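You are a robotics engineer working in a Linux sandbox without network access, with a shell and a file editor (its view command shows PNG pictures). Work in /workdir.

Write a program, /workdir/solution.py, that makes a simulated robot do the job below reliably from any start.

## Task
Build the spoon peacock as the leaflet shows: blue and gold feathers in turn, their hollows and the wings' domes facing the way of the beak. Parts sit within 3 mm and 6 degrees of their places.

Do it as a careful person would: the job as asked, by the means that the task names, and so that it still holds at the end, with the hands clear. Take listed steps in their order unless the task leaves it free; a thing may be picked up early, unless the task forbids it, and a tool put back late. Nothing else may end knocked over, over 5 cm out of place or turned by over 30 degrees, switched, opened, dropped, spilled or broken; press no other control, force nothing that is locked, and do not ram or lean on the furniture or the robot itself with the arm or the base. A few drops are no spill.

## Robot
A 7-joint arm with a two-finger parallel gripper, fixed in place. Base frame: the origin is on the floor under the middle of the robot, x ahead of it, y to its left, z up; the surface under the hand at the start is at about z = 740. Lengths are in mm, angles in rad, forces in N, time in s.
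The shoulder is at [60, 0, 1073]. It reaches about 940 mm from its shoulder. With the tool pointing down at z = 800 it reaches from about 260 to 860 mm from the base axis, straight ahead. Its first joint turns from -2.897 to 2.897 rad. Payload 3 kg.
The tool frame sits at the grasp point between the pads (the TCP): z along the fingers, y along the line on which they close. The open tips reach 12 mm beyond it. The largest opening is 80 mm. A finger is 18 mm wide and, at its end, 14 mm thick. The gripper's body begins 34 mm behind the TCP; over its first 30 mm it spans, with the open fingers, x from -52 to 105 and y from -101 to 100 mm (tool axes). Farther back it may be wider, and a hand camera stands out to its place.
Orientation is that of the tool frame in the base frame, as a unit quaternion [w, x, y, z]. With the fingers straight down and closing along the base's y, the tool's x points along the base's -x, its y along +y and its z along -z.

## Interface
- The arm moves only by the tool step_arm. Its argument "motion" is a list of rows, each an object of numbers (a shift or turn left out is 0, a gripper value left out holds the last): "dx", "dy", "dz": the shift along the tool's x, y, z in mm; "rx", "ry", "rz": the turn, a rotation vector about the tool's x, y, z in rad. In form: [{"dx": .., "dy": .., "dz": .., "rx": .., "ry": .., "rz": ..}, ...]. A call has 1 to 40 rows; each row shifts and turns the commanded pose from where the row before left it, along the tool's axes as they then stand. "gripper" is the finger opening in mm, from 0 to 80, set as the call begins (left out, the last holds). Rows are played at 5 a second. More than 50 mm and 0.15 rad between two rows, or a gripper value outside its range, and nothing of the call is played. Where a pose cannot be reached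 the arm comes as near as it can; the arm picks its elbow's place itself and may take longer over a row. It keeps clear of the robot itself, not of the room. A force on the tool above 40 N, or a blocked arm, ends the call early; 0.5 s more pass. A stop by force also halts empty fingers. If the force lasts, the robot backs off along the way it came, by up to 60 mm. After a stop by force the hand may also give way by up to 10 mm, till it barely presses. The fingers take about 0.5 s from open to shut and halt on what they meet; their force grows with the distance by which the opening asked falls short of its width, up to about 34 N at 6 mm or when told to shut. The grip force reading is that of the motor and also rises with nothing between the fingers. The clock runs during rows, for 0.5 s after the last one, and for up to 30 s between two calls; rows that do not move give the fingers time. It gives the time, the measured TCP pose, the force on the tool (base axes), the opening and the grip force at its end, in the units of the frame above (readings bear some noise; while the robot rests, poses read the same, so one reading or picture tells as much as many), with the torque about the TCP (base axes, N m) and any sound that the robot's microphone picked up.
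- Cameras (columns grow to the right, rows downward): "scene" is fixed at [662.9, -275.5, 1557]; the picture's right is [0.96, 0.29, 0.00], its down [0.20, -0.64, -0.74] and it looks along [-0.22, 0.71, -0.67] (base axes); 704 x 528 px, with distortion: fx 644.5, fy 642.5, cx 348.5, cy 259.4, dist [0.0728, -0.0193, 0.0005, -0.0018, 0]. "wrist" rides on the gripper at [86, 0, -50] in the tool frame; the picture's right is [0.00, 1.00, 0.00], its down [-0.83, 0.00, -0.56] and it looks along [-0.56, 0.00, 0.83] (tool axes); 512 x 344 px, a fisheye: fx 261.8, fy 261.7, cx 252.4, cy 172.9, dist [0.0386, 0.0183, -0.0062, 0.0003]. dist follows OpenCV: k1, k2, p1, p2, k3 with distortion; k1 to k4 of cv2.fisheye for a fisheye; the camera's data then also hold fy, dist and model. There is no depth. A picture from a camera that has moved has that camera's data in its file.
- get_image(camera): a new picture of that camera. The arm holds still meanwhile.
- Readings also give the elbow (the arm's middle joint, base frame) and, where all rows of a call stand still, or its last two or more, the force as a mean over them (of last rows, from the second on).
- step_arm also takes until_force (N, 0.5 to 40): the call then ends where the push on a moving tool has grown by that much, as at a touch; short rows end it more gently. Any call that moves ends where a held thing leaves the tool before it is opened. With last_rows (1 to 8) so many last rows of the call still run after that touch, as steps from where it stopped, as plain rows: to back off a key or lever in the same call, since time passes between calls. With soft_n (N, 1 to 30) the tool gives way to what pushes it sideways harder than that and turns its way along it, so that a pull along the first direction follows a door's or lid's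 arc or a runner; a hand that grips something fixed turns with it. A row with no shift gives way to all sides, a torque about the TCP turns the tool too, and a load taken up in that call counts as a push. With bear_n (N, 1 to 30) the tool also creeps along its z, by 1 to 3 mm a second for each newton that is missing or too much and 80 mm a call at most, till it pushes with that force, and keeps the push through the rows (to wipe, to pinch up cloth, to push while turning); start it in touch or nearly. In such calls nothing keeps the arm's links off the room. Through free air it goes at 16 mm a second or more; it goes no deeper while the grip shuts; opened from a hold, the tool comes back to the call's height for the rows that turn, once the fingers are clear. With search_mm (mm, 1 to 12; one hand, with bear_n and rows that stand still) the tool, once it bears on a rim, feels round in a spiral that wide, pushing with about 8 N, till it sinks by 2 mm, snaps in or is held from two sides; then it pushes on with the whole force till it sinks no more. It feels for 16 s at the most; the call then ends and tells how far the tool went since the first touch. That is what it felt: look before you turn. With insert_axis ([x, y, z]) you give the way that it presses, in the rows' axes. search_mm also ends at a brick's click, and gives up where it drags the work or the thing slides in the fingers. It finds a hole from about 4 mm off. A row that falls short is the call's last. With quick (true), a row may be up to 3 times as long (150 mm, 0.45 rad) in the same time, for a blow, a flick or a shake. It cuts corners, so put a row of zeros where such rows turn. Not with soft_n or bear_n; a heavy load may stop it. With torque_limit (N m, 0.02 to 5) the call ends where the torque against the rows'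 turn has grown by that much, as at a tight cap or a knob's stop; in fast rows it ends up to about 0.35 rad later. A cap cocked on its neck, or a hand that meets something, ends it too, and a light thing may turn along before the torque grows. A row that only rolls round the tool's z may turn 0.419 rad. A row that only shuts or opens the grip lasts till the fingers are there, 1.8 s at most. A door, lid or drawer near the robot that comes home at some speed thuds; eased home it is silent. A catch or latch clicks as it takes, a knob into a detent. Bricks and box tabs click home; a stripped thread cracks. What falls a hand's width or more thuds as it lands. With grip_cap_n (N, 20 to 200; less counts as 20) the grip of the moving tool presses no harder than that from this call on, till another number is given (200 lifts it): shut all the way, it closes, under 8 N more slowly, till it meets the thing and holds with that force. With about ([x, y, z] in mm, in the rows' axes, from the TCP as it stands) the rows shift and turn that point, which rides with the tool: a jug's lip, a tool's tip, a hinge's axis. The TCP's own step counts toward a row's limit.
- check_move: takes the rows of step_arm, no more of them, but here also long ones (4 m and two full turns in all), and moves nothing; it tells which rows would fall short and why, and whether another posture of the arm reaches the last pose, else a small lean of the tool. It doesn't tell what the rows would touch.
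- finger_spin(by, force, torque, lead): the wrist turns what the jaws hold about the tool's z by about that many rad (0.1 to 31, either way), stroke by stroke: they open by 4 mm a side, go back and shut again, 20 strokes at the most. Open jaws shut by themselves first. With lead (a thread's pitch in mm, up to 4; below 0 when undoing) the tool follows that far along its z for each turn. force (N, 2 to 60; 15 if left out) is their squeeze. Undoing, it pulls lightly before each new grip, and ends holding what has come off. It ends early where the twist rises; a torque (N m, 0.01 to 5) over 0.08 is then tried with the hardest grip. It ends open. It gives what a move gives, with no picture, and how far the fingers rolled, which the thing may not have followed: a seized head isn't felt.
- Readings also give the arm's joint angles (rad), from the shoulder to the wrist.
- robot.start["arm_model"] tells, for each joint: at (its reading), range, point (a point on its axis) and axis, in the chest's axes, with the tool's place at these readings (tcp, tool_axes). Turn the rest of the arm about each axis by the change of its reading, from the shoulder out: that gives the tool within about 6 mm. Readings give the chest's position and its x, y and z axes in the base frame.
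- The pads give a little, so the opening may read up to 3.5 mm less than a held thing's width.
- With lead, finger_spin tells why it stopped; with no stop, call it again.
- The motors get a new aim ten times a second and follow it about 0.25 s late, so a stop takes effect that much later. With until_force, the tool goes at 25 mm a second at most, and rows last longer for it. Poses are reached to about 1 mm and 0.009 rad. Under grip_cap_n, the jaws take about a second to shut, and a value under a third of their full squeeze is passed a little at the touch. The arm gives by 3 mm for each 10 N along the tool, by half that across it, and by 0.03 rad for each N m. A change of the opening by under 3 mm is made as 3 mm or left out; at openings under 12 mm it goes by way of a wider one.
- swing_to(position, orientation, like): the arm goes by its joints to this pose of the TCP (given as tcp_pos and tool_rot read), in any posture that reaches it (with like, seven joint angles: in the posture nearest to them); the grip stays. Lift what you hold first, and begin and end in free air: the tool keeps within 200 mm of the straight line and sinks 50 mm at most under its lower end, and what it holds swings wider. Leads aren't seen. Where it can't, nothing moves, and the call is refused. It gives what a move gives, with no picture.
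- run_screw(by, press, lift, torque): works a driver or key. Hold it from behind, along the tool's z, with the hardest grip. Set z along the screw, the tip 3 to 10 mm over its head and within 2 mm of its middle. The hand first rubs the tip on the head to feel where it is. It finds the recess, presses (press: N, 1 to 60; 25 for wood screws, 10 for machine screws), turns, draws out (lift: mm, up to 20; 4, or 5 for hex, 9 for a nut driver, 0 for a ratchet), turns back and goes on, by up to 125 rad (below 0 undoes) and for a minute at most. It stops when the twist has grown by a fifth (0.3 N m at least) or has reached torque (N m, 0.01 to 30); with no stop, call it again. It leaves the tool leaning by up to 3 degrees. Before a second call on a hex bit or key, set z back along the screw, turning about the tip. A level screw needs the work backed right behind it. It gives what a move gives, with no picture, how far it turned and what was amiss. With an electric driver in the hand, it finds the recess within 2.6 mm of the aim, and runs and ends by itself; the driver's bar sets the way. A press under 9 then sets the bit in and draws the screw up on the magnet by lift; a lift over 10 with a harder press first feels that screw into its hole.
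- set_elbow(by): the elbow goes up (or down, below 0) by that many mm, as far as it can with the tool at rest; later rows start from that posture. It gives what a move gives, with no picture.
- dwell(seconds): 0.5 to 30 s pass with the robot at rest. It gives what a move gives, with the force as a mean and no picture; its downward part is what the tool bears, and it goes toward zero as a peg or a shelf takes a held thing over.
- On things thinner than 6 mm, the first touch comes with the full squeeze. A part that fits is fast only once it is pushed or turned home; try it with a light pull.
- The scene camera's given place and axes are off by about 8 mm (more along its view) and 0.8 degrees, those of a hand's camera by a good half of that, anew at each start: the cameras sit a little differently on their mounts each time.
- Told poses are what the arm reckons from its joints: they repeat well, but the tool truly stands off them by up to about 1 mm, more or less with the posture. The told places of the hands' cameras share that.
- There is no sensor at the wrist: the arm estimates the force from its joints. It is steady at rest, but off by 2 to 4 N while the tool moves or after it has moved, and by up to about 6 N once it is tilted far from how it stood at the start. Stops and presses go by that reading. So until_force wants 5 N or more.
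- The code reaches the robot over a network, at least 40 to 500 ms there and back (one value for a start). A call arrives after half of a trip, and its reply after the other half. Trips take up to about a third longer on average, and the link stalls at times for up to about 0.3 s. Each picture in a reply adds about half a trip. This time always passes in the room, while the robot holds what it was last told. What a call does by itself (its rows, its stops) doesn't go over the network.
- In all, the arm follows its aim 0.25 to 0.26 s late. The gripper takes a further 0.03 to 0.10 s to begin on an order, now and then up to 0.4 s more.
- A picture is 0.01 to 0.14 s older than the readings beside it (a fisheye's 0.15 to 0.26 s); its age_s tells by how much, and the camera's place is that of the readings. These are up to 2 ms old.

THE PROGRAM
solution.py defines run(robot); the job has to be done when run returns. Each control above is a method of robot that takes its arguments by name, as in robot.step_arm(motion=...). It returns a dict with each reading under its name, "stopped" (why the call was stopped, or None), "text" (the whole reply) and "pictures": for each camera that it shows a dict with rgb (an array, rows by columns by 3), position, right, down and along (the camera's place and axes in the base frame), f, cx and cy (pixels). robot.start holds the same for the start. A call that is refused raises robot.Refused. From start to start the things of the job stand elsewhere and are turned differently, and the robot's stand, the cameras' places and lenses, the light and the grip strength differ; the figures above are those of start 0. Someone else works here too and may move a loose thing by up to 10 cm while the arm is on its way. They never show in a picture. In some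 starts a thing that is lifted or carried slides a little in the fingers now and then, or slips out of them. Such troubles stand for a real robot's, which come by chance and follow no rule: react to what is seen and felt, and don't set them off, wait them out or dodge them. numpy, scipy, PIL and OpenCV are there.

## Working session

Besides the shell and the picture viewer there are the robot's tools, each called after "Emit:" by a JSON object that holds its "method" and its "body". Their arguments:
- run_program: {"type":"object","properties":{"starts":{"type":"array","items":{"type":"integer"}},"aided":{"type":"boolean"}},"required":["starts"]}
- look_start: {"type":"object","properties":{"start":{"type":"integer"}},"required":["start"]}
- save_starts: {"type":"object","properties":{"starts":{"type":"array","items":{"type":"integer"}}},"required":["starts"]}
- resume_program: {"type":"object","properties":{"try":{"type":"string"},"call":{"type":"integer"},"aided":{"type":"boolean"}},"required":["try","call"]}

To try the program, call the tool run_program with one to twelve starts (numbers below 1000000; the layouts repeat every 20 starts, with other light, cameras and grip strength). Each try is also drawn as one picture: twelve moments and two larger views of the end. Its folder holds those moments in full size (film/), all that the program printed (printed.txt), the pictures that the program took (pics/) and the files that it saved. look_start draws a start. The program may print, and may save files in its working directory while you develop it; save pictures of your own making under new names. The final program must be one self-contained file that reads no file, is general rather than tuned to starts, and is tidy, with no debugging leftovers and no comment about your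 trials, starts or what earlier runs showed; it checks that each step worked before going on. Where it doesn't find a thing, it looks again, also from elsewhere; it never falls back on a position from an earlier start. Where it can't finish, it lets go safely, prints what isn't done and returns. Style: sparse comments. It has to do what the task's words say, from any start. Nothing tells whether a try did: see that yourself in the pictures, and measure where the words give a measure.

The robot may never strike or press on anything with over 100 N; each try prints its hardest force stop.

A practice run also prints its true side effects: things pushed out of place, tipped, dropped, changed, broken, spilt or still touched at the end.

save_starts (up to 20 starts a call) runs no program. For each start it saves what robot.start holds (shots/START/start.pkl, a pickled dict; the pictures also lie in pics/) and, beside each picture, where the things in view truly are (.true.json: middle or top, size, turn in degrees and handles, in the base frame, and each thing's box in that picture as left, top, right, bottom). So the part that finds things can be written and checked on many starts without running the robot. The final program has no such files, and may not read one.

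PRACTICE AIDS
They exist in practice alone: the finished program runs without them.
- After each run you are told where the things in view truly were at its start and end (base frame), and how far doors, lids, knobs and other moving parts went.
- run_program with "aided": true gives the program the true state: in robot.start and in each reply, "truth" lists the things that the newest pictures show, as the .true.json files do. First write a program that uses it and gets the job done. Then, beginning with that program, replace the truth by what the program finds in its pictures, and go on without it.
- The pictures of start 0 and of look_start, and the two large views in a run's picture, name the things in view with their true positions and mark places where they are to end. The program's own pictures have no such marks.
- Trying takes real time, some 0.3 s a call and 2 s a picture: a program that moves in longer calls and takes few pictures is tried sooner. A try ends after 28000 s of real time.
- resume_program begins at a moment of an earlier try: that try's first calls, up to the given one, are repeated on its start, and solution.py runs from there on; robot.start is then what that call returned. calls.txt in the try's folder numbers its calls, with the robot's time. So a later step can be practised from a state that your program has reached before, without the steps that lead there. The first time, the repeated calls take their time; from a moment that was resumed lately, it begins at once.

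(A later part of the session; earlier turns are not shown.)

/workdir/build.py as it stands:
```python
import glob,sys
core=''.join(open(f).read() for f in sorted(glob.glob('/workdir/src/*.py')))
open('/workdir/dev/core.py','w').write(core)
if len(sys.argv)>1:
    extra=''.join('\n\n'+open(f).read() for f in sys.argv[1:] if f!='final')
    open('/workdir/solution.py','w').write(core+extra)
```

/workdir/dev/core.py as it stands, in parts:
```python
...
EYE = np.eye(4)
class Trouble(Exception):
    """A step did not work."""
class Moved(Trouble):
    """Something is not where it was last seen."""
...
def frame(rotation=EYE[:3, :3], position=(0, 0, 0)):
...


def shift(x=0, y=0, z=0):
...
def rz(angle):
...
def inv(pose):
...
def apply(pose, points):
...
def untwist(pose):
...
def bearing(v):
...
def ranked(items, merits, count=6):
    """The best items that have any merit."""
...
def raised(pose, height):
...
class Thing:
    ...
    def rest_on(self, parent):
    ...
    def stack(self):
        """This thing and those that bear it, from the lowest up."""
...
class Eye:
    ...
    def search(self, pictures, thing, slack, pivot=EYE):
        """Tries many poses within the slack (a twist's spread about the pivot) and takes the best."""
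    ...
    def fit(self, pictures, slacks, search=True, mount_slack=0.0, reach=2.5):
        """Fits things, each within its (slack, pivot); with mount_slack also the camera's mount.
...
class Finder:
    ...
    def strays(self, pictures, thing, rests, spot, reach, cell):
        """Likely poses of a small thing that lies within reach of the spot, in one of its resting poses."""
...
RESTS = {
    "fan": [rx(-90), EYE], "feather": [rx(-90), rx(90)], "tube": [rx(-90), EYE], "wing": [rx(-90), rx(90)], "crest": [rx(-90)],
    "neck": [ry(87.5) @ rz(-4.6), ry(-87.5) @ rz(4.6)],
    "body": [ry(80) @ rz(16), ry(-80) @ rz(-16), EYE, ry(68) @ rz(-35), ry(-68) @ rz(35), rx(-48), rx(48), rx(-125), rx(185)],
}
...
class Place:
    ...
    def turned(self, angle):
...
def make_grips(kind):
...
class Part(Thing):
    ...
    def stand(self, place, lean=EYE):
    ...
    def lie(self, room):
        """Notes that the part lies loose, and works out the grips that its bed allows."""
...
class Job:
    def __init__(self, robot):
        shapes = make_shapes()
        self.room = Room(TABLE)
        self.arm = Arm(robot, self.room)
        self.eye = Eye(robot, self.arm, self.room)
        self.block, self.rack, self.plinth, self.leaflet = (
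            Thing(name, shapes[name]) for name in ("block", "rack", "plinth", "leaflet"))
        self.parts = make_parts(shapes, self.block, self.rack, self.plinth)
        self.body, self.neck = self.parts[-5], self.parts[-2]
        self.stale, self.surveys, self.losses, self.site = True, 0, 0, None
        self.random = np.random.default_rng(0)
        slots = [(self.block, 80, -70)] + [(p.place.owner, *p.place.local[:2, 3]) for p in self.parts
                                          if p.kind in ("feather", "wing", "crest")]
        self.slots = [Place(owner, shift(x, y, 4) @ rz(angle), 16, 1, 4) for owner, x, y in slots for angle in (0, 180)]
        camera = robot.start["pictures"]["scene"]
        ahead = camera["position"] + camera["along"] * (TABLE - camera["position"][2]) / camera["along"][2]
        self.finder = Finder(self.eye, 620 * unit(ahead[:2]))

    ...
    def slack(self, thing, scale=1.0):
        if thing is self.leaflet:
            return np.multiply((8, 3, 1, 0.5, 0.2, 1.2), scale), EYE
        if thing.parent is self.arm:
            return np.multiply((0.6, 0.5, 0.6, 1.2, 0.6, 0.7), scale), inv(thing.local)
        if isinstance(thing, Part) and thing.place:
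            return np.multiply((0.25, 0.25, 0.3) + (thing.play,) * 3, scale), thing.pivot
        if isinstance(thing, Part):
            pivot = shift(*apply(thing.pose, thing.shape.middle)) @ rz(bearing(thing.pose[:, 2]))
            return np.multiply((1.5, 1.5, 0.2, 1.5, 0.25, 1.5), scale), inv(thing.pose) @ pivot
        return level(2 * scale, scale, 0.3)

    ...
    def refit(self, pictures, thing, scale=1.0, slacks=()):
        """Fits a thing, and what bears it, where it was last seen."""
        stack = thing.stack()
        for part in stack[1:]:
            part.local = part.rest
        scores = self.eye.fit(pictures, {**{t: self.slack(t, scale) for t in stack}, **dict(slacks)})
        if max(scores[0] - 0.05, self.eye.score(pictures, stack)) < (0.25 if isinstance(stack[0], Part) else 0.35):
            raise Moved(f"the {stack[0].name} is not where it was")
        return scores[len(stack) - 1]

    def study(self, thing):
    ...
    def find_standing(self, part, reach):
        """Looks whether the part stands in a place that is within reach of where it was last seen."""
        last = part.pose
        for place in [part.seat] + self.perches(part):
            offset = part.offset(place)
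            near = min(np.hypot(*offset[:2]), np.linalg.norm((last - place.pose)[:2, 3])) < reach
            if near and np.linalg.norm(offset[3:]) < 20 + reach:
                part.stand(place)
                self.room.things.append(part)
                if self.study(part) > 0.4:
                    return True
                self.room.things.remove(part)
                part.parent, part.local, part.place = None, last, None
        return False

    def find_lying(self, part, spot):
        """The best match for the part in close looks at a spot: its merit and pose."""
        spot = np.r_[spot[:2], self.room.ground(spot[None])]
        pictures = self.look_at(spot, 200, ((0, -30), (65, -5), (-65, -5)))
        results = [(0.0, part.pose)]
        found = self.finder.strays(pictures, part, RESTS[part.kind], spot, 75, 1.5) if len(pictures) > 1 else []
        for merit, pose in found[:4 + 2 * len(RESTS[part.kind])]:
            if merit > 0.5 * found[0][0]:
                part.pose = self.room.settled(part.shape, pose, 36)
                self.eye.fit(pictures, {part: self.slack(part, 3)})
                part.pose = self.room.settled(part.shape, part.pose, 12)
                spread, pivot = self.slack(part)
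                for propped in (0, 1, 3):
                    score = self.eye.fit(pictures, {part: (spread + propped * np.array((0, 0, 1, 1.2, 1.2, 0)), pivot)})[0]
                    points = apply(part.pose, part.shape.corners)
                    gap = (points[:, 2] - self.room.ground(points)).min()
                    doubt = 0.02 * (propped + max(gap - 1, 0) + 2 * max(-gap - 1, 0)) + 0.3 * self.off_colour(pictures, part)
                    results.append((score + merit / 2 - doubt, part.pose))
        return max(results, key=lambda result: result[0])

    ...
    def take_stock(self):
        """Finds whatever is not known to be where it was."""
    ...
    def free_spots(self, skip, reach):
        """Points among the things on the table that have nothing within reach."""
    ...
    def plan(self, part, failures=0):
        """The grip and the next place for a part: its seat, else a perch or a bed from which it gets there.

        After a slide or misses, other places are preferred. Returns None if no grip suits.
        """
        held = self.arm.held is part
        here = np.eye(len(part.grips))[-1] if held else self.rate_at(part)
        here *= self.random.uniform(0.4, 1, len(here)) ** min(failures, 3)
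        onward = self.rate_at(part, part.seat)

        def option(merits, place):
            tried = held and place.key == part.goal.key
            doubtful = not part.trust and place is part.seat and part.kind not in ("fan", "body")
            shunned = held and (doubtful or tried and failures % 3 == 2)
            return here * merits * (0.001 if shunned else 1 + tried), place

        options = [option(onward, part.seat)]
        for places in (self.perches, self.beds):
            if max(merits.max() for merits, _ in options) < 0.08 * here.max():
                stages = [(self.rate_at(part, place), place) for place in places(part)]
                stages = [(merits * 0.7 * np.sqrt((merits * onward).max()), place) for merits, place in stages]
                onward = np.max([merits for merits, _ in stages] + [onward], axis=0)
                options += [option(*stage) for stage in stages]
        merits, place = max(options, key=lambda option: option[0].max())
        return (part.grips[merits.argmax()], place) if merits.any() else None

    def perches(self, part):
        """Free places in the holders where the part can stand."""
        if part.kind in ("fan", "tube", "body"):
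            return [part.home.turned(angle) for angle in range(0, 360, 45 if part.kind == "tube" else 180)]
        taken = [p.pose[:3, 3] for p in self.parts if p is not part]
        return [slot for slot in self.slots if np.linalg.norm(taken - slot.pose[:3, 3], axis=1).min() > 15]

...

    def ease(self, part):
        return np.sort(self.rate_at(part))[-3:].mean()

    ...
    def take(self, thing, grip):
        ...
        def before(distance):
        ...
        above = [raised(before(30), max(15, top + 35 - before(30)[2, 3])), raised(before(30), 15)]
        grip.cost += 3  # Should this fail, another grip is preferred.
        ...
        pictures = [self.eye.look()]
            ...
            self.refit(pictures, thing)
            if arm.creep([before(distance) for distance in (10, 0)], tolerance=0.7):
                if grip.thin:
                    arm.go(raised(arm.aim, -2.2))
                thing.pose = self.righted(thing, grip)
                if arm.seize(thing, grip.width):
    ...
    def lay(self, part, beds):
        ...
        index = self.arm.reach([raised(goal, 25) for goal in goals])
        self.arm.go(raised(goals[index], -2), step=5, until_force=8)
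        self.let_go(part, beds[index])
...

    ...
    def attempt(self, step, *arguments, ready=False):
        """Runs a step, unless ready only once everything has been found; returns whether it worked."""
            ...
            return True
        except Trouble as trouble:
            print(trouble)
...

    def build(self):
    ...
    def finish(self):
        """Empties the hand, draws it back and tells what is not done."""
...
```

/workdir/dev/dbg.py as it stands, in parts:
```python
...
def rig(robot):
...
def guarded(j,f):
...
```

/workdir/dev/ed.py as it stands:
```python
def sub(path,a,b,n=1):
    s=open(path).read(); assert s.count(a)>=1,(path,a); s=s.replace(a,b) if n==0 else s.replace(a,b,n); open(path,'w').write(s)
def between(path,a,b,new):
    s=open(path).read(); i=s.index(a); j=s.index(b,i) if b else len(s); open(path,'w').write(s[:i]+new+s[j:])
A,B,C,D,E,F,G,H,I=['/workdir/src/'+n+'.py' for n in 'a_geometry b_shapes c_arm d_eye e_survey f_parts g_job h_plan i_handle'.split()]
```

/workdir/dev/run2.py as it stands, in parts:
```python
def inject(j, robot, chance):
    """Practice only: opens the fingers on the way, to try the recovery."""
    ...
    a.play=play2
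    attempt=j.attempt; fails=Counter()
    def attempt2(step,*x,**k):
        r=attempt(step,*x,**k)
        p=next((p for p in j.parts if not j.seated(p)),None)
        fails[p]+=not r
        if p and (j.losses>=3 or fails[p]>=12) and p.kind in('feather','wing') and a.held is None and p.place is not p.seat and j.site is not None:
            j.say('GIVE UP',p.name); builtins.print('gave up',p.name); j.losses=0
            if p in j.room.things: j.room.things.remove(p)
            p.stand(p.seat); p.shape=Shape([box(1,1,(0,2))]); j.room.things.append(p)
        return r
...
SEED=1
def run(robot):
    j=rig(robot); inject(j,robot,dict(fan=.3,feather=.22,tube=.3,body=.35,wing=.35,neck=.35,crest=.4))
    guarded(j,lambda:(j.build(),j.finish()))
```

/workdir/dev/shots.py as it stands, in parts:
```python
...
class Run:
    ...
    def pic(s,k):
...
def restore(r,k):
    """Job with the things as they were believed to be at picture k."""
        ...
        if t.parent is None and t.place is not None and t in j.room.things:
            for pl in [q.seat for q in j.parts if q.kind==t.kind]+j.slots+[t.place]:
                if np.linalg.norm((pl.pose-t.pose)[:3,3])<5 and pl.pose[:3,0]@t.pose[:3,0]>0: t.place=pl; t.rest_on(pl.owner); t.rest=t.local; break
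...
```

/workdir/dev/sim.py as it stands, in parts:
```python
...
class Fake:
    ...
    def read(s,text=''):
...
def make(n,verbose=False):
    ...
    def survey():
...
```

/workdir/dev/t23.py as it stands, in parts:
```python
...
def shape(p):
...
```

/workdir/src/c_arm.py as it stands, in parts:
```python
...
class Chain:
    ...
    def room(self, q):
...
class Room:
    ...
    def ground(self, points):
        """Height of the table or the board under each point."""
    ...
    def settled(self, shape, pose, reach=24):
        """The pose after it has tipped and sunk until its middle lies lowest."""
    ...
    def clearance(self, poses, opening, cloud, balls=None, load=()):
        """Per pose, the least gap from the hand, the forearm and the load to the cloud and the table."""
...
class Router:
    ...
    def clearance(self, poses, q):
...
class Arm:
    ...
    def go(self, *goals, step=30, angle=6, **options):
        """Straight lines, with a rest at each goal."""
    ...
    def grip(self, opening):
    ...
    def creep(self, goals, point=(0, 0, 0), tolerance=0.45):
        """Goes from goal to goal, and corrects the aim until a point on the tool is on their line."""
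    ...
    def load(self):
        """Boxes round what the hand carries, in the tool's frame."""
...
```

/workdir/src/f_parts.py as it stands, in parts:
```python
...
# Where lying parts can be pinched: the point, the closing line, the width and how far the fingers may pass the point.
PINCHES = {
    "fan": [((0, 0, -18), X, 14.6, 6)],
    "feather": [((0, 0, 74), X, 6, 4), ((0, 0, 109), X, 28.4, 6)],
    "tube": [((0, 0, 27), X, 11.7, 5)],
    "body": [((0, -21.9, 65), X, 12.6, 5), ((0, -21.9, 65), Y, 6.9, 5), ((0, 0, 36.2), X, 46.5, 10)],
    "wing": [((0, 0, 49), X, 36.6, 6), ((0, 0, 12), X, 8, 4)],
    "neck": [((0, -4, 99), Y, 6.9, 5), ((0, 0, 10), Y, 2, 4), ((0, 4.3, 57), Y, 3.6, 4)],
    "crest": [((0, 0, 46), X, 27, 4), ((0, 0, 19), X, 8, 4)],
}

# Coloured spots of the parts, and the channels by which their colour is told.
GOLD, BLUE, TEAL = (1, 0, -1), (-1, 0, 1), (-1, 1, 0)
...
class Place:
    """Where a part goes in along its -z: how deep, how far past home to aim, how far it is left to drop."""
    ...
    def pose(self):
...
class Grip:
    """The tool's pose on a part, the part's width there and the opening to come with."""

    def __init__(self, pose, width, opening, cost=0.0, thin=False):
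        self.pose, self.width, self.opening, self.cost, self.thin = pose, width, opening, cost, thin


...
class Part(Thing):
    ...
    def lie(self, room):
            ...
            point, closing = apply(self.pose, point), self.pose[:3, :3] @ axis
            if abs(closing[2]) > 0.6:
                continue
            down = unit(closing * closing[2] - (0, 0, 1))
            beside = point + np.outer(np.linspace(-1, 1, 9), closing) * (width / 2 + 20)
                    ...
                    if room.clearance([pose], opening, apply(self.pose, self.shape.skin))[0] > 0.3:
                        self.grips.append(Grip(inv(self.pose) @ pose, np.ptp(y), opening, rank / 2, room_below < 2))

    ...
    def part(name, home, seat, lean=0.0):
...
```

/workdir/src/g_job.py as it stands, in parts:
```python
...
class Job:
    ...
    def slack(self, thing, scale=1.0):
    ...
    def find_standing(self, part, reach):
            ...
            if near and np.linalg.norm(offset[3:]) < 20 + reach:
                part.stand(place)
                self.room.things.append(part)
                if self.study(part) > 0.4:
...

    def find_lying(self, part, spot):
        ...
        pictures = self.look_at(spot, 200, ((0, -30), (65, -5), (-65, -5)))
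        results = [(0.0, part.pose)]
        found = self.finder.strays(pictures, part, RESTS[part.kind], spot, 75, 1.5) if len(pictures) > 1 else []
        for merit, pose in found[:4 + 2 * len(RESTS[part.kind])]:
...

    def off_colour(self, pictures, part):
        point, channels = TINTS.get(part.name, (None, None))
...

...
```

```bash
cd /workdir; PYTHONPATH=dev python - <<'E'
from ed import *
# forgetting parts
sub(G,'''            raise Moved(f"the {stack[0].name} is not where it was")
        return scores[len(stack) - 1]
''','''            raise self.lose(stack[0], "is not where it was")
        return scores[len(stack) - 1]

    def lose(self, thing, why):
        """Has a part, or else all the boards, looked for again. Returns the trouble to raise."""
        if isinstance(thing, Part):
            self.room.things.remove(thing)
        return (Trouble if isinstance(thing, Part) else Moved)(f"the {thing.name} {why}")
''')
sub(I,'''        if isinstance(thing, Part):
            self.room.things.remove(thing)
        raise Moved(f"the fingers did not get hold of the {thing.name}")
''','''        raise self.lose(thing, "did not get between the fingers")
''')
sub(I,'''            self.room.things.remove(part)
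            raise Trouble(f"the {part.name} is not where it was put")
''','''            raise self.lose(part, "is not where it was put")
''')
sub(I,'''                self.room.things.remove(part)
                raise Trouble(f"the {part.name} has left its seat")
''','''                raise self.lose(part, "has left its seat")
''')
# thin pinches feel for the ground
sub(I,'''            if arm.creep([before(distance) for distance in (10, 0)], tolerance=0.7):
                if grip.thin:
                    arm.go(raised(arm.aim, -2.2))
''','''            if arm.creep([raised(before(distance), 2 * grip.low) for distance in (10, 0)], tolerance=0.7):
                if grip.low:
                    arm.go(raised(arm.aim, -9), step=1, until_force=8)
                    arm.go(arm.pose)
''')
sub(F,'''    """The tool's pose on a part, the part's width there and the opening to come with."""

    def __init__(self, pose, width, opening, cost=0.0, thin=False):
        self.pose, self.width, self.opening, self.cost, self.thin = pose, width, opening, cost, thin
''','''    """The tool's pose on a part, the part's width there and the opening to come with. A low grip touches the ground."""

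    def __init__(self, pose, width, opening, cost=0.0, low=False):
        self.pose, self.width, self.opening, self.cost, self.low = pose, width, opening, cost, low
''')
sub(F,'''rank / 2, room_below < 2))''','''rank / 2, room_below < depth - 1.5))''')
between(F,'PINCHES = {','# Coloured','''PINCHES = {
    "fan": [((0, 0, -13), X, 14.6, 6), ((0, 0, -19), X, 14.6, 6)],
    "feather": [((0, 0, 74), X, 6, 8), ((0, 0, 109), X, 28.4, 6)],
    "tube": [((0, 0, 27), X, 11.7, 5)],
    "body": [((0, -21.9, 65), X, 12.6, 5), ((0, -21.9, 65), Y, 6.9, 5), ((0, 0, 36.2), X, 46.5, 7), ((0, 0, 36.2), Y, 69.6, 7)],
    "wing": [((0, 0, 49), X, 36.6, 6), ((0, 0, 22), X, 8, 8), ((0, 0, 12), X, 8, 8)],
    "neck": [((0, -4, 99), Y, 6.9, 5), ((0, 0, 10), Y, 2, 4), ((0, 4.3, 57), Y, 3.6, 4)],
    "crest": [((0, 0, 46), X, 27, 4), ((0, 0, 19), X, 8, 4)],
}

''')
sub(F,'''            if abs(closing[2]) > 0.6:
                continue
''','''            dome_up = width > 20 and self.pose[2, 1] * {"feather": 1, "wing": -1}.get(self.kind, 0) > 0
            if dome_up or abs(closing[2]) > 0.6:
                continue
''')
sub(G,'''Place(owner, shift(x, y, 4) @ rz(angle), 16, 1, 4)''','''Place(owner, shift(x, y, 4) @ rz(angle), 16, 1, 8)''')
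E
sed -n '/^def between/,/^$/p' dev/ed.py; sed -n '/^PINCHES/,/^GOLD/p' src/f_parts.py
```

```text
def between(path,a,b,new):
    s=open(path).read(); i=s.index(a); j=s.index(b,i) if b else len(s); open(path,'w').write(s[:i]+new+s[j:])
A,B,C,D,E,F,G,H,I=['/workdir/src/'+n+'.py' for n in 'a_geometry b_shapes c_arm d_eye e_survey f_parts g_job h_plan i_handle'.split()]
PINCHES = {
    "fan": [((0, 0, -13), X, 14.6, 6), ((0, 0, -19), X, 14.6, 6)],
    "feather": [((0, 0, 74), X, 6, 8), ((0, 0, 109), X, 28.4, 6)],
    "tube": [((0, 0, 27), X, 11.7, 5)],
    "body": [((0, -21.9, 65), X, 12.6, 5), ((0, -21.9, 65), Y, 6.9, 5), ((0, 0, 36.2), X, 46.5, 7), ((0, 0, 36.2), Y, 69.6, 7)],
    "wing": [((0, 0, 49), X, 36.6, 6), ((0, 0, 22), X, 8, 8), ((0, 0, 12), X, 8, 8)],
    "neck": [((0, -4, 99), Y, 6.9, 5), ((0, 0, 10), Y, 2, 4), ((0, 4.3, 57), Y, 3.6, 4)],
    "crest": [((0, 0, 46), X, 27, 4), ((0, 0, 19), X, 8, 4)],
}

# Coloured spots of the parts, and the channels by which their colour is told.
GOLD, BLUE, TEAL = (1, 0, -1), (-1, 0, 1), (-1, 1, 0)
```

```bash
cd /workdir; PYTHONPATH=dev python - <<'E'
from ed import *
between(G,'        slots = [(self.block, 80, -70)]','        camera = robot.start','')
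between(H,'        taken = [p.pose[:3, 3] for p in self.parts if p is not part]','    def ease(self','''        slots = [(self.block, 80, -70)] + [(p.home.owner, *p.home.local[:2, 3]) for p in self.parts if p.home and p.tang]
        places = [Place(owner, shift(x, y, 4) @ rz(angle), 16, 1, 8 if part.kind == "wing" else 4)
                  for owner, x, y in slots for angle in (0, 180)]
        taken = [p.pose[:3, 3] for p in self.parts if p is not part]
        return [place for place in places if np.linalg.norm(taken - place.pose[:3, 3], axis=1).min() > 15]

    def beds(self, part):
        """Places on the boards and the table where the part could rest: as it does now, or more upright."""
        if part.place:
            return []
        spots = self.free_spots([part], 35)
        spots = spots[np.argsort(np.abs(np.linalg.norm(spots, axis=1) - 560))]
        chosen = [self.rack.pose[:2, 3], apply(self.block.pose, (0, -33, 0))[:2], apply(self.block.pose, (-15, 35, 0))[:2]]
        for spot in spots:
            if len(chosen) < 10 and np.linalg.norm(chosen - spot, axis=1).min() > 55:
                chosen.append(spot)
        up = -part.local[2, :3] if self.arm.held is part else part.pose[2, :3]
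        nearest = max(RESTS[part.kind], key=lambda rest: rest[2, :3] @ up)
        rests = [nearest if nearest[2, :3] @ up > 0.55 else EYE]
        rests += [rest for rest in RESTS[part.kind][:3] if rest[2, 2] > rests[0][2, 2] + 0.3]
        cloud, places = cKDTree(self.room.cloud([part])), []
        for rest, spot, angle in itertools.product(rests, chosen, np.arange(0, 360, 45) + bearing(self.block.pose[:, 0])):
            points = apply(rest, part.shape.skin)
            rest = shift(*-(points.min(0) + points.max(0))[:2] / 2, 3 - points[:, 2].min()) @ rest
            pose = shift(*spot, self.room.ground(np.array([[*spot, 0]]))[0]) @ rz(angle) @ rest
            points = apply(pose, part.shape.skin)
            if np.ptp(self.room.ground(points)) == 0 and cloud.query(points + (0, 0, 10))[0].min() > 10:
                places.append(Place(None, pose, 0))
        return places

''')
sub(H,'''                stages = [(merits * 0.7 * np.sqrt((merits * onward).max()), place) for merits, place in stages]
''','''                stages = [(merits * (0.7 * np.sqrt((merits * onward).max()) + 0.01 * (place.pose[2, 2] > part.pose[2, 2] + 0.5)), place)
                          for merits, place in stages]
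''')
sub(I,'raised(goals[index], -2)','raised(goals[index], -3.5)')
sub(I,'except Trouble as trouble:','except (Trouble, ValueError) as trouble:')
sub('/workdir/dev/shots.py','+j.slots+','+j.perches(j.neck)+[q.home for q in j.parts if q.home]+')
E
python build.py; cd dev; export OMP_NUM_THREADS=1 OPENBLAS_NUM_THREADS=1; time (timeout 500 python simdrop.py fan,body,wing 1 0 2 4 6 > a.txt 2>&1 & timeout 500 python simdrop.py fan,body,wing 1 1 3 5 7 > b.txt 2>&1; wait); cat a.txt b.txt | cut -c1-200
```

```text
0 fa ok  [366 231  47] fa0
0 bo ok  [138  51  24] RAKE bo5>T SHORT bo7
0 wi ok  [152 -16   3] wi10>T wi9
2 fa BAD [ 75 -98  17] RAKE
2 bo BAD [-25 115  24] RAKE
2 wi ok  [ 97 -46   6] wi14>T wi9>r wi0
4 fa BAD [201  17   6] RAKE
4 bo ok  [ 233 -129   27] pl bo6>b bo0
4 wi ok  [ 154 -204   20] RAKE wi10>T wi8>r wi0
6 fa ok  [139  85  47] fa6
6 bo ok  [143 -77  30] bo0
1 fa ok  [85 46 47] fa6
1 bo ok  [129 -78  44] RAKE bo7>T bo6>T bo7
1 wi ok  [152 -44  23] pl RAKE wi5>T wi9
3 fa BAD [137  21   6] RAKE
3 bo ok  [ 43 -51  51] bo9>T bo6>T bo7
3 wi ok  [125 -21   6] pl wi6>T wi9>r wi0
5 fa ok  [199 131  47] fa0
5 bo ok  [137 -16  30] bo14
5 wi ok  [149 -13  26] pl wi8>r wi1
7 fa ok  [ 90 135  47] fa0
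7 bo BAD [136 -79  29] pl RAKE pl RAKE
7 wi ok  [250  59  23] pl RAKE wi10>T wi9
real	8m20.009s
user	14m45.107s
sys	0m5.542s
```

```bash
cd /workdir/dev; export OMP_NUM_THREADS=1 OPENBLAS_NUM_THREADS=1; cat > t52.py <<'E'
from sim import *
import sys
np.set_printoptions(precision=2,suppress=True,linewidth=200)
j=make(4); j.survey(); j.stale=False
for kind in sys.argv[1].split(','):
  part=next(p for p in j.parts if p.kind==kind); part.rest_on(None)
  for rest in RESTS[kind]:
    things=j.room.things; j.room.things=[part]
    part.pose=j.room.settled(part.shape,shift(520,0,760)@rz(90)@rest,36); part.lie(j.room); n=len(make_grips(kind))
    print(kind,'up',part.pose[2,:3])
    bed=shift(520,0,743-part.shape.corners[:,2].min())
    for g in part.grips[n:]:
        print('   ',g.cost,round(g.width,1),'lean',round(np.degrees(np.arccos(np.clip(-g.pose[2,2],-1,1)))),g.pose[:3,3],'here %.1f'%j.room.clearance([part.pose@g.pose],g.opening,np.zeros((1,3)))[0],'upright %.1f'%j.room.clearance([bed@g.pose],g.opening,np.zeros((1,3)))[0]) if g.pose[2,2]<-0.1 and g.pose[:3,0]@(0,0,1)<0.01 else 0
    j.room.things=things
E
python t52.py fan,body
```

```text
fan up [-0.   -1.   -0.07]
    0.0 14.6 lean 69 [ -0.    -8.63 -17.13] here 2.3 upright -77.7
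    0.0 14.6 lean 56 [ -0.    -9.28 -13.73] here 2.3 upright -54.1
    0.0 14.6 lean 48 [ -0.    -9.29 -11.59] here 2.3 upright -37.7
    0.5 14.6 lean 69 [  0.    -8.63 -23.13] here 2.7 upright -83.7
    0.5 14.6 lean 56 [  0.    -9.28 -19.73] here 2.7 upright -60.1
    0.5 14.6 lean 48 [  0.    -9.29 -17.59] here 2.7 upright -43.7
fan up [-0.  0.  1.]
body up [-0.94  0.28  0.2 ]
    1.5 69.4 lean 78 [-4.89  0.   37.25] here 2.0 upright -62.6
    1.5 69.4 lean 53 [-8.46  0.   34.39] here 2.0 upright -28.8
    1.5 69.4 lean 40 [-8.14  0.   37.84] here 2.0 upright -0.9
    1.5 69.4 lean 32 [-7.56  0.   39.9 ] here 2.0 upright 17.4
body up [0.94 0.28 0.2 ]
    1.5 69.4 lean 78 [ 4.89  0.   37.25] here 2.0 upright -62.6
    1.5 69.4 lean 53 [ 8.46  0.   34.39] here 2.0 upright -28.8
    1.5 69.4 lean 40 [ 8.14  0.   37.84] here 2.0 upright -0.9
    1.5 69.4 lean 32 [ 7.56  0.   39.9 ] here 2.0 upright 17.4
body up [ 0. -0.  1.]
    0.0 12.6 lean 0 [  0.   -21.92  72.  ] here 30.0 upright 30.0
    0.0 12.6 lean 0 [  0.   -21.92  72.  ] here 30.0 upright 30.0
    0.5 6.9 lean 0 [  0.02 -21.9   72.  ] here 30.0 upright 30.0
    0.5 6.9 lean 0 [  0.02 -21.9   72.  ] here 30.0 upright 30.0
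    1.5 69.4 lean 0 [ 0.01  0.   41.2 ] here 29.1 upright 30.0
    1.5 69.4 lean 0 [ 0.01  0.   41.2 ] here 29.1 upright 30.0
body up [-0.77 -0.54  0.33]
    1.5 68.2 lean 67 [-15.41   0.    42.89] here 1.3 upright -42.3
    1.5 67.6 lean 42 [-19.47   0.    40.8 ] here 1.3 upright -1.1
body up [ 0.77 -0.54  0.33]
    1.5 68.2 lean 67 [15.41  0.   42.89] here 1.3 upright -42.3
    1.5 67.6 lean 42 [19.47  0.   40.8 ] here 1.3 upright -1.1
body up [ 0.01 -0.74  0.67]
    0.0 12.6 lean 48 [ -0.   -27.09  69.7 ] here 30.0 upright 15.7
    0.0 12.6 lean 23 [  0.   -31.61  69.01] here 30.0 upright 30.0
    0.0 12.6 lean 10 [  0.   -29.61  71.84] here 30.0 upright 30.0
    0.0 12.6 lean 2 [ -0.   -28.08  73.33] here 30.0 upright 30.0
    1.0 45.9 lean 10 [ 0.   -6.22 41.7 ] here 21.2 upright 30.0
    1.0 45.9 lean 2 [-0.   -4.69 43.19] here 21.2 upright 30.0
body up [0.01 0.74 0.67]
    0.0 12.6 lean 48 [  0.   -16.71  69.7 ] here 26.4 upright 15.7
    0.0 12.6 lean 23 [  0.   -12.19  69.01] here 26.4 upright 30.0
    0.0 12.6 lean 10 [  0.   -14.19  71.84] here 26.4 upright 30.0
    0.0 12.6 lean 2 [  0.   -15.72  73.33] here 26.4 upright 30.0
body up [ 0.   -0.82 -0.57]
    1.0 45.9 lean 79 [-0.   -7.88 33.24] here 23.2 upright -67.4
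body up [ 0.   -0.09 -1.  ]
```

```bash
cd /workdir; PYTHONPATH=dev python - <<'E'
from ed import *
sub(H,'''        """Free places in the holders where the part can stand."""
        if part.kind in ("fan", "tube", "body"):
            return [part.home.turned(angle) for angle in range(0, 360, 45 if part.kind == "tube" else 180)]
''','''        """Free places in the holders where the part can stand; the fan can also be left half way down its post."""
        if not part.tang:
            halfway = [Place(self.plinth, part.seat.local, 28, 4, 21)] * (part.kind == "fan")
            return [part.home.turned(angle) for angle in range(0, 360, 45 if part.kind == "tube" else 180)] + halfway
''')
sub(I,'''            part.stand(place)
        else:''','''            part.stand(part.seat if place.key == part.seat.key else place)
        else:''')
between(G,'''        results = [(0.0, part.pose)]
        found = self.finder''','    def off_colour','''        last, rests = part.pose, RESTS[part.kind]
        found = self.finder.strays(pictures, part, rests, spot, 75, 1.5) if len(pictures) > 1 else [(0.0, last)]
        found = [(merit, pose) for merit, pose in found[:4 + 2 * len(rests)] if merit > 0.5 * found[0][0]]
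        if part.kind == "body":
            about = shift(*part.shape.middle)
            found += [(merit, frame((rz(180) @ pose)[:3, :3], (pose @ about)[:3, 3]) @ inv(about)) for merit, pose in found]
        if found and np.linalg.norm(apply(last, part.shape.middle) - spot) < 50:
            found.append((found[0][0], last))
        rough, results = [], [(0.0, last)]
        for merit, pose in found:
            part.pose = self.room.settled(part.shape, pose, 36)
            rough.append((self.eye.fit(pictures, {part: self.slack(part, 3)})[0] + merit / 2, merit, part.pose))
        for _, merit, pose in ranked(rough, [item[0] for item in rough]):
            part.pose = self.room.settled(part.shape, pose, 12)
            spread, pivot = self.slack(part)
            for propped in (0, 1, 3):
                score = self.eye.fit(pictures, {part: (spread + propped * np.array((0, 0, 1, 1.2, 1.2, 0)), pivot)})[0]
                points = apply(part.pose, part.shape.corners)
                gap = (points[:, 2] - self.room.ground(points)).min()
                doubt = 0.02 * (propped + max(gap - 1, 0) + 2 * max(-gap - 1, 0)) + 0.3 * self.off_colour(pictures, part)
                results.append((score + merit / 2 - doubt, part.pose))
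        return max(results, key=lambda result: result[0])

''')
E
python build.py; cd dev; cat refind.py; sed -n '/def find_lying/,/rough, results/p' ../src/g_job.py
```

```text
"""Repeats close searches offline on recorded pictures."""
from shots import *
import pickle,sys,time
cases={(c[0],c[1]):c for c in pickle.load(open('lyings.pkl','rb'))}; runs={}
def redo(run,k):
    c=cases[(run,k)]
    if run not in runs: runs.clear(); runs[run]=Run(run)
    r=runs[run]; j=restore(r,k); ks=[k]+[i for i in (k+1,k+2) if (run,i) not in cases and i<len(r.shots)]; P=[r.pic(i) for i in ks]
    part=[p for p in j.parts if p.name==c[2] and p not in j.room.things][-1]; part.parent=None; part.place=None
    j.look_at=lambda *x:P; t0=time.time(); merit,part.pose=j.find_lying(part,c[3])[:2]
    cen=apply(part.pose,(part.shape.corners.min(0)+part.shape.corners.max(0))/2)
    T=[x for i in ks for x in r.shots[i]['truth'] if part.name in x['name'] and 'block' not in x['name']]; x=min(T,key=lambda x:np.linalg.norm(cen-x['centre'])) if T else dict(centre=[0,0,0],tilt=0)
    return j,part,P,merit,x,f"{run[-2:]}:{k} {part.kind} {c[4]:.2f}->{merit:.2f} off {c[5]:.1f}->{np.linalg.norm(cen-x['centre']):.1f} {(part.pose[:3,:3].T@(x['centre']-cen)).round(1)} tilt {x['tilt']} vs {np.degrees(np.arccos(part.pose[2,2].clip(-1,1))):.0f} up {part.pose[2,:3].round(1)} t{time.time()-t0:.0f}"
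if __name__=='__main__':
    ims=[]
    for a in sys.argv[1:]:
        s,k=a.split(':'); j,part,P,merit,x,text=redo((s if '_' in s else '028_start'+s),int(k)); print(text,flush=True)
        ims+=[label(crop(j.eye,p,[part],np.array(x['centre'],float),85,2,1.5),a) for p in P[:3:2]]
    sheet(ims,4,'../v/a.png')
    def find_lying(self, part, spot):
        """The best match for the part in close looks at a spot: its merit and pose."""
        spot = np.r_[spot[:2], self.room.ground(spot[None])]
        pictures = self.look_at(spot, 200, ((0, -30), (65, -5), (-65, -5)))
        last, rests = part.pose, RESTS[part.kind]
        found = self.finder.strays(pictures, part, rests, spot, 75, 1.5) if len(pictures) > 1 else [(0.0, last)]
        found = [(merit, pose) for merit, pose in found[:4 + 2 * len(rests)] if merit > 0.5 * found[0][0]]
        if part.kind == "body":
            about = shift(*part.shape.middle)
            found += [(merit, frame((rz(180) @ pose)[:3, :3], (pose @ about)[:3, 3]) @ inv(about)) for merit, pose in found]
        if found and np.linalg.norm(apply(last, part.shape.middle) - spot) < 50:
            found.append((found[0][0], last))
        rough, results = [], [(0.0, last)]
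```

```bash
cd /workdir; PYTHONPATH=dev python - <<'E'
from ed import *
sub(G,"if len(pictures) > 1 else [(0.0, last)]","if len(pictures) > 1 else []")
E
python build.py; cd dev; python - <<'E'
import pickle
c=pickle.load(open('lyings.pkl','rb'))
print([(x[0][-2:],x[1],x[2],round(x[4],2),round(x[5])) for x in c if x[2] in('body','fan') and x[5]<60])
E
timeout 500 python refind.py 52:140 56:46 55:115 46:123
```

```text
[('41', 39, 'fan', 0.36, 46), ('52', 140, 'body', 0.5, 20), ('55', 404, 'body', 0.69, 0), ('55', 407, 'body', 0.45, 14), ('55', 418, 'body', 0.7, 1), ('55', 423, 'body', 0.45, 14), ('55', 444, 'body', 0.44, 12), ('55', 462, 'body', 0.45, 13), ('55', 478, 'body', 0.45, 13), ('55', 494, 'body', 0.44, 15)]
52:140 body 0.50->0.53 off 20.3->13.4 [-7.6 10.7 -2.6] tilt 0 vs 175 up [-0.  -0.1 -1. ] t17
56:46 feather 0.54->0.61 off 15.8->11.2 [ 0.3 -0.3 11.2] tilt 90 vs 90 up [0.1 1.  0. ] t4
55:115 feather 0.96->0.98 off 4.6->4.7 [ 0.2 -4.7 -0.6] tilt 109 vs 110 up [-0.1 -0.9 -0.3] t5
46:123 feather 1.05->1.08 off 4.4->1.1 [ 0.4 -0.5 -0.8] tilt 90 vs 90 up [-0.  1. -0.] t4
```

```bash
cd /workdir/dev; timeout 500 python refind.py 52:140 55:404 55:407 55:444; python lg.py 028_start55 2380 2700 'lying|take |TROUBLE|grip|DROP| ! ' | cut -c1-200 | head -40
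```

```text
52:140 body 0.50->0.53 off 20.3->13.4 [-7.6 10.7 -2.6] tilt 0 vs 175 up [-0.  -0.1 -1. ] t20
55:404 body 0.69->0.71 off 0.4->0.4 [ 0.3  0.2 -0.1] tilt 79 vs 78 up [0.9 0.3 0.2] t13
55:407 body 0.45->0.47 off 13.8->19.1 [15.7 -5.2  9.7] tilt 79 vs 175 up [ 0.  -0.1 -1. ] t15
55:444 body 0.44->0.45 off 12.1->5.0 [-0.5  5.   0.2] tilt 79 vs 71 up [-0.8 -0.5  0.3] t12
2395  truth [-218.5 58 197] off [-0.2 0 1.3] tilt 90 vs 90.7 open 11.0 vs grip [0.3 0.2 -1.2 -0.2 -0.4 0]
2395  grip 23 to plinth [12 -16 28 0 0 0]
2432  grip 0 to plinth [0 -16 62 0 0 0]
2432 take body 
2450 DROP body [598 174.8 985.1] rel [178.6 60.1 245.9]
2450  ! None ['heard: thud'] F [1.2, -0.2, 1.3] open 22.4
2453 TROUBLE Slipped the body slipped out of the fingers ['advance', 'insert', 'travel2', 'travel2', 'travel', 'play2', 'grip', 'play2', 'play'] [580.3 169.5 1002.8]
2479  lying 398 [491.7 387 760.9] 0.28 [-0.9 -0.3 0.2] truth [110.7 88.4 24.6] off [-5.2 -23 -175.1] tilt 79 vs 76.6
2499  lying 401 [421.5 432 733.2] 0.0 [0 0 1] truth [110.7 88.4 24.6] off [-22.5 60.5 -207.3] tilt 79 vs 0.2
2519  lying 404 [612.6 249.2 733.3] 0.69 [0.9 0.3 0.2] truth [110.7 88.4 24.6] off [0.3 0.2 -0.1] tilt 79 vs 78.4
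2519  grip none
2544  ! force row 10 F [-1.3, -0.4, 0.5] open 0.0
2575  lying 407 [640.8 314.7 764.2] 0.45 [0.9 0.3 0.2] truth [111.4 86.3 24.6] off [-1 -4.7 12.9] tilt 79 vs 78.4
2601  lying 413 [801.2 412.7 733.2] 0.45 [0 -0.7 0.7] truth [111.4 86.3 24.6] off [13.6 -151.7 -171.7] tilt 79 vs 47.6
2619  lying 415 [859 159.5 753.3] 0.41 [-0.8 -0.5 0.3] truth [111.4 86.3 24.6] off [166.2 -73.3 203.7] tilt 79 vs 70.6
2642  lying 418 [615.7 258 733.2] 0.7 [0.9 0.3 0.2] truth [111.4 86.3 24.6] off [0.6 -0.6 -0.2] tilt 79 vs 78.5
2642  grip none
2673  ! force row 9 F [0.0, -0.3, 0.0] open 0.0
```

View /workdir/v/a.png

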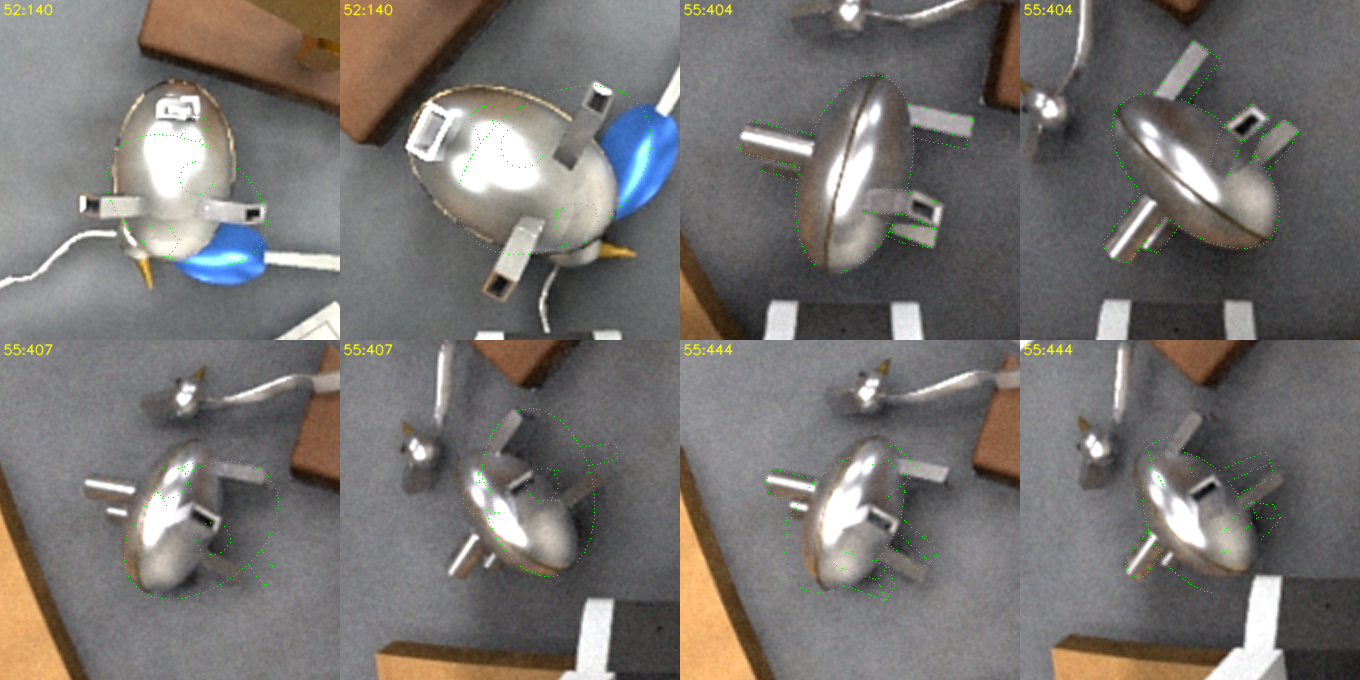

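```bash
cd /workdir; PYTHONPATH=dev python - <<'E'
from ed import *
between(G,'''        if part.kind == "body":
            about''','''            spread, pivot = self.slack(part)
            for propped''','''        if found and part.kind == "body":  # It mirrors the table, so only its edges tell how it lies.
            merit, middle = found[0][0], apply(found[0][1], part.shape.middle)
            found = [(merit, shift(*middle) @ rz(yaw) @ rest @ shift(*-part.shape.middle))
                     for rest in rests for yaw in range(0, 360, 20)]
        if found and np.linalg.norm(apply(last, part.shape.middle) - spot) < 50:
            found.append((found[0][0], last))
        rough, results = [], [(0.0, last)]
        for merit, pose in found:
            part.pose = self.room.settled(part.shape, pose, 12 if part.kind == "body" else 36)
            self.eye.search(pictures, part, (9, 9, 0, 0, 0, 8 if part.kind == "body" else 3), self.slack(part)[1])
            rough.append((self.eye.score(pictures, [part]) + merit / 2, merit, part.pose))
        for _, merit, part.pose in ranked(rough, [item[0] for item in rough], 8):
            self.eye.fit(pictures, {part: self.slack(part, 3)})
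            part.pose = self.room.settled(part.shape, part.pose, 12)
''')
E
python build.py; cd dev; export OMP_NUM_THREADS=1 OPENBLAS_NUM_THREADS=1; (timeout 500 python refind.py 56:46 55:115 46:123 55:462 55:478 > b.txt &  timeout 500 python refind.py 52:140 55:404 55:407 55:444; wait; cat b.txt)
```

```text
52:140 body 0.50->0.71 off 20.3->0.6 [ 0.3  0.5 -0.2] tilt 0 vs 1 up [ 0. -0.  1.] t39
55:404 body 0.69->0.73 off 0.4->0.4 [ 0.3  0.2 -0.1] tilt 79 vs 78 up [0.9 0.3 0.2] t41
55:407 body 0.45->0.66 off 13.8->0.8 [ 0.5 -0.5 -0.3] tilt 79 vs 79 up [0.9 0.3 0.2] t42
55:444 body 0.44->0.71 off 12.1->0.5 [ 0.3  0.3 -0.1] tilt 79 vs 79 up [0.9 0.3 0.2] t37
56:46 feather 0.54->0.87 off 15.8->0.3 [-0.1  0.3 -0. ] tilt 90 vs 90 up [-0.  1.  0.] t5
55:115 feather 0.96->0.98 off 4.6->4.7 [ 0.2 -4.7 -0.6] tilt 109 vs 110 up [-0.1 -0.9 -0.3] t5
46:123 feather 1.05->1.09 off 4.4->1.1 [ 0.4 -0.5 -0.8] tilt 90 vs 90 up [-0.  1. -0.] t3
55:462 body 0.45->0.68 off 12.6->0.5 [ 0.3  0.4 -0.3] tilt 79 vs 78 up [0.9 0.3 0.2] t38
55:478 body 0.45->0.68 off 12.6->0.6 [ 0.3  0.4 -0.4] tilt 79 vs 79 up [0.9 0.3 0.2] t38
```

```bash
cd /workdir
PYTHONPATH=dev python - <<'E'
from ed import *
between('/workdir/dev/run2.py','    attempt=j.attempt; fails','SEED=','''    attempt=j.attempt; fails=Counter()
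    def attempt2(step,*x,**k):
        r=attempt(step,*x,**k)
        p=next((p for p in j.parts if not j.seated(p)),None)
        fails[p]+=not r
        if j.losses>=3 or fails[p]>=14: j.losses=9
        return r
    j.attempt=attempt2
''')
s=open('/workdir/dev/run2.py').read()
s=s[:s.index('SEED=')]+'''SEED=3
def run(robot):
    j=rig(robot); inject(j,robot,dict(fan=1,tube=.15,body=1.6,wing=.7,neck=.5,crest=.6))
    seated=j.seated; j.seated=lambda p:p.kind=='feather' or seated(p); j.look_over=lambda:None
    guarded(j,lambda:(j.build(),j.finish()))
'''
open('/workdir/dev/run3.py','w').write(s)
E
cat > dev/smoke2.py <<'E'
"""Runs the real finding code on recorded pictures."""
from shots import *
r=Run('027_start43'); j=restore(r,len(r.shots)-1); P=[r.pic(k) for k in range(len(r.shots))]
j.look_at=lambda *x:P[-3:]; j.stale=True; j.sweep=lambda *x:P[:7]; was=[t.pose for t in (j.block,j.rack,j.plinth,j.leaflet)]
j.take_stock(); print('found',untwist(j.neck.pose),[untwist(inv(a)@t.pose).round(1) for a,t in zip(was,(j.block,j.rack,j.plinth,j.leaflet))])
j.room.things.remove(j.neck); j.take_stock(); print('again',untwist(j.neck.pose))
f=j.parts[3]; j.room.things.remove(f); f.rest_on(None); f.pose=raised(j.neck.pose,200); f.place=None; j.study=lambda p:0
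for k in range(2): print(j.attempt(j.take_stock),j.losses,len(f.searched))
E
python build.py dev/dbg.py dev/run3.py; export OMP_NUM_THREADS=1 OPENBLAS_NUM_THREADS=1; (cd dev; timeout 550 python smoke2.py > b.txt 2>&1) & timeout 550 python dev/smoke.py 2>&1 | tail -20 | cut -c1-400; wait; cat dev/b.txt | cut -c1-400
```

```text
The peacock is built.
seated 15 real 13 pictures 105
pl fa0 tu4 tu9 bo2 wi3 wi3 ne6>b ne1 cr0
ody 0.90 [0. 0. 0. 0. 0. 0.] neck 0.90 [0. 0. 0. 0. 0. 0.]
 452.8 c200      at [-0.1 -0.1 -2.  -0.   0.   0. ] F [0. 0. 0.]
 457.0 c203    [0. 0. 0. 0. 0. 0.] q [ 0.3  0.1  0.5  2.  -0.1  1.  -1.6] F [0 0 0]
 457.0 c203 study crest
 465.2 c205     study 0.9
 465.2 c205    [ 0.  0. -0.  0.  0.  0.] 

found [731.9  347.48 743.63  83.92  60.03 -95.8 ] [array([ 0.2,  0.1, -0.3,  0. , -0. ,  0. ]), array([ 0.7, -0.5, -0.2, -0. ,  0. , -0. ]), array([ 0. ,  0.1, -0.2,  0. , -0. , -0.1]), array([ 0.5, -1.4,  0.1, -0.2,  0.1,  0. ])]
again [730.88 348.16 743.94  81.79  64.75 -97.26]
the gold feather was not found
False 1 5
the gold feather was not found
False 2 11
```

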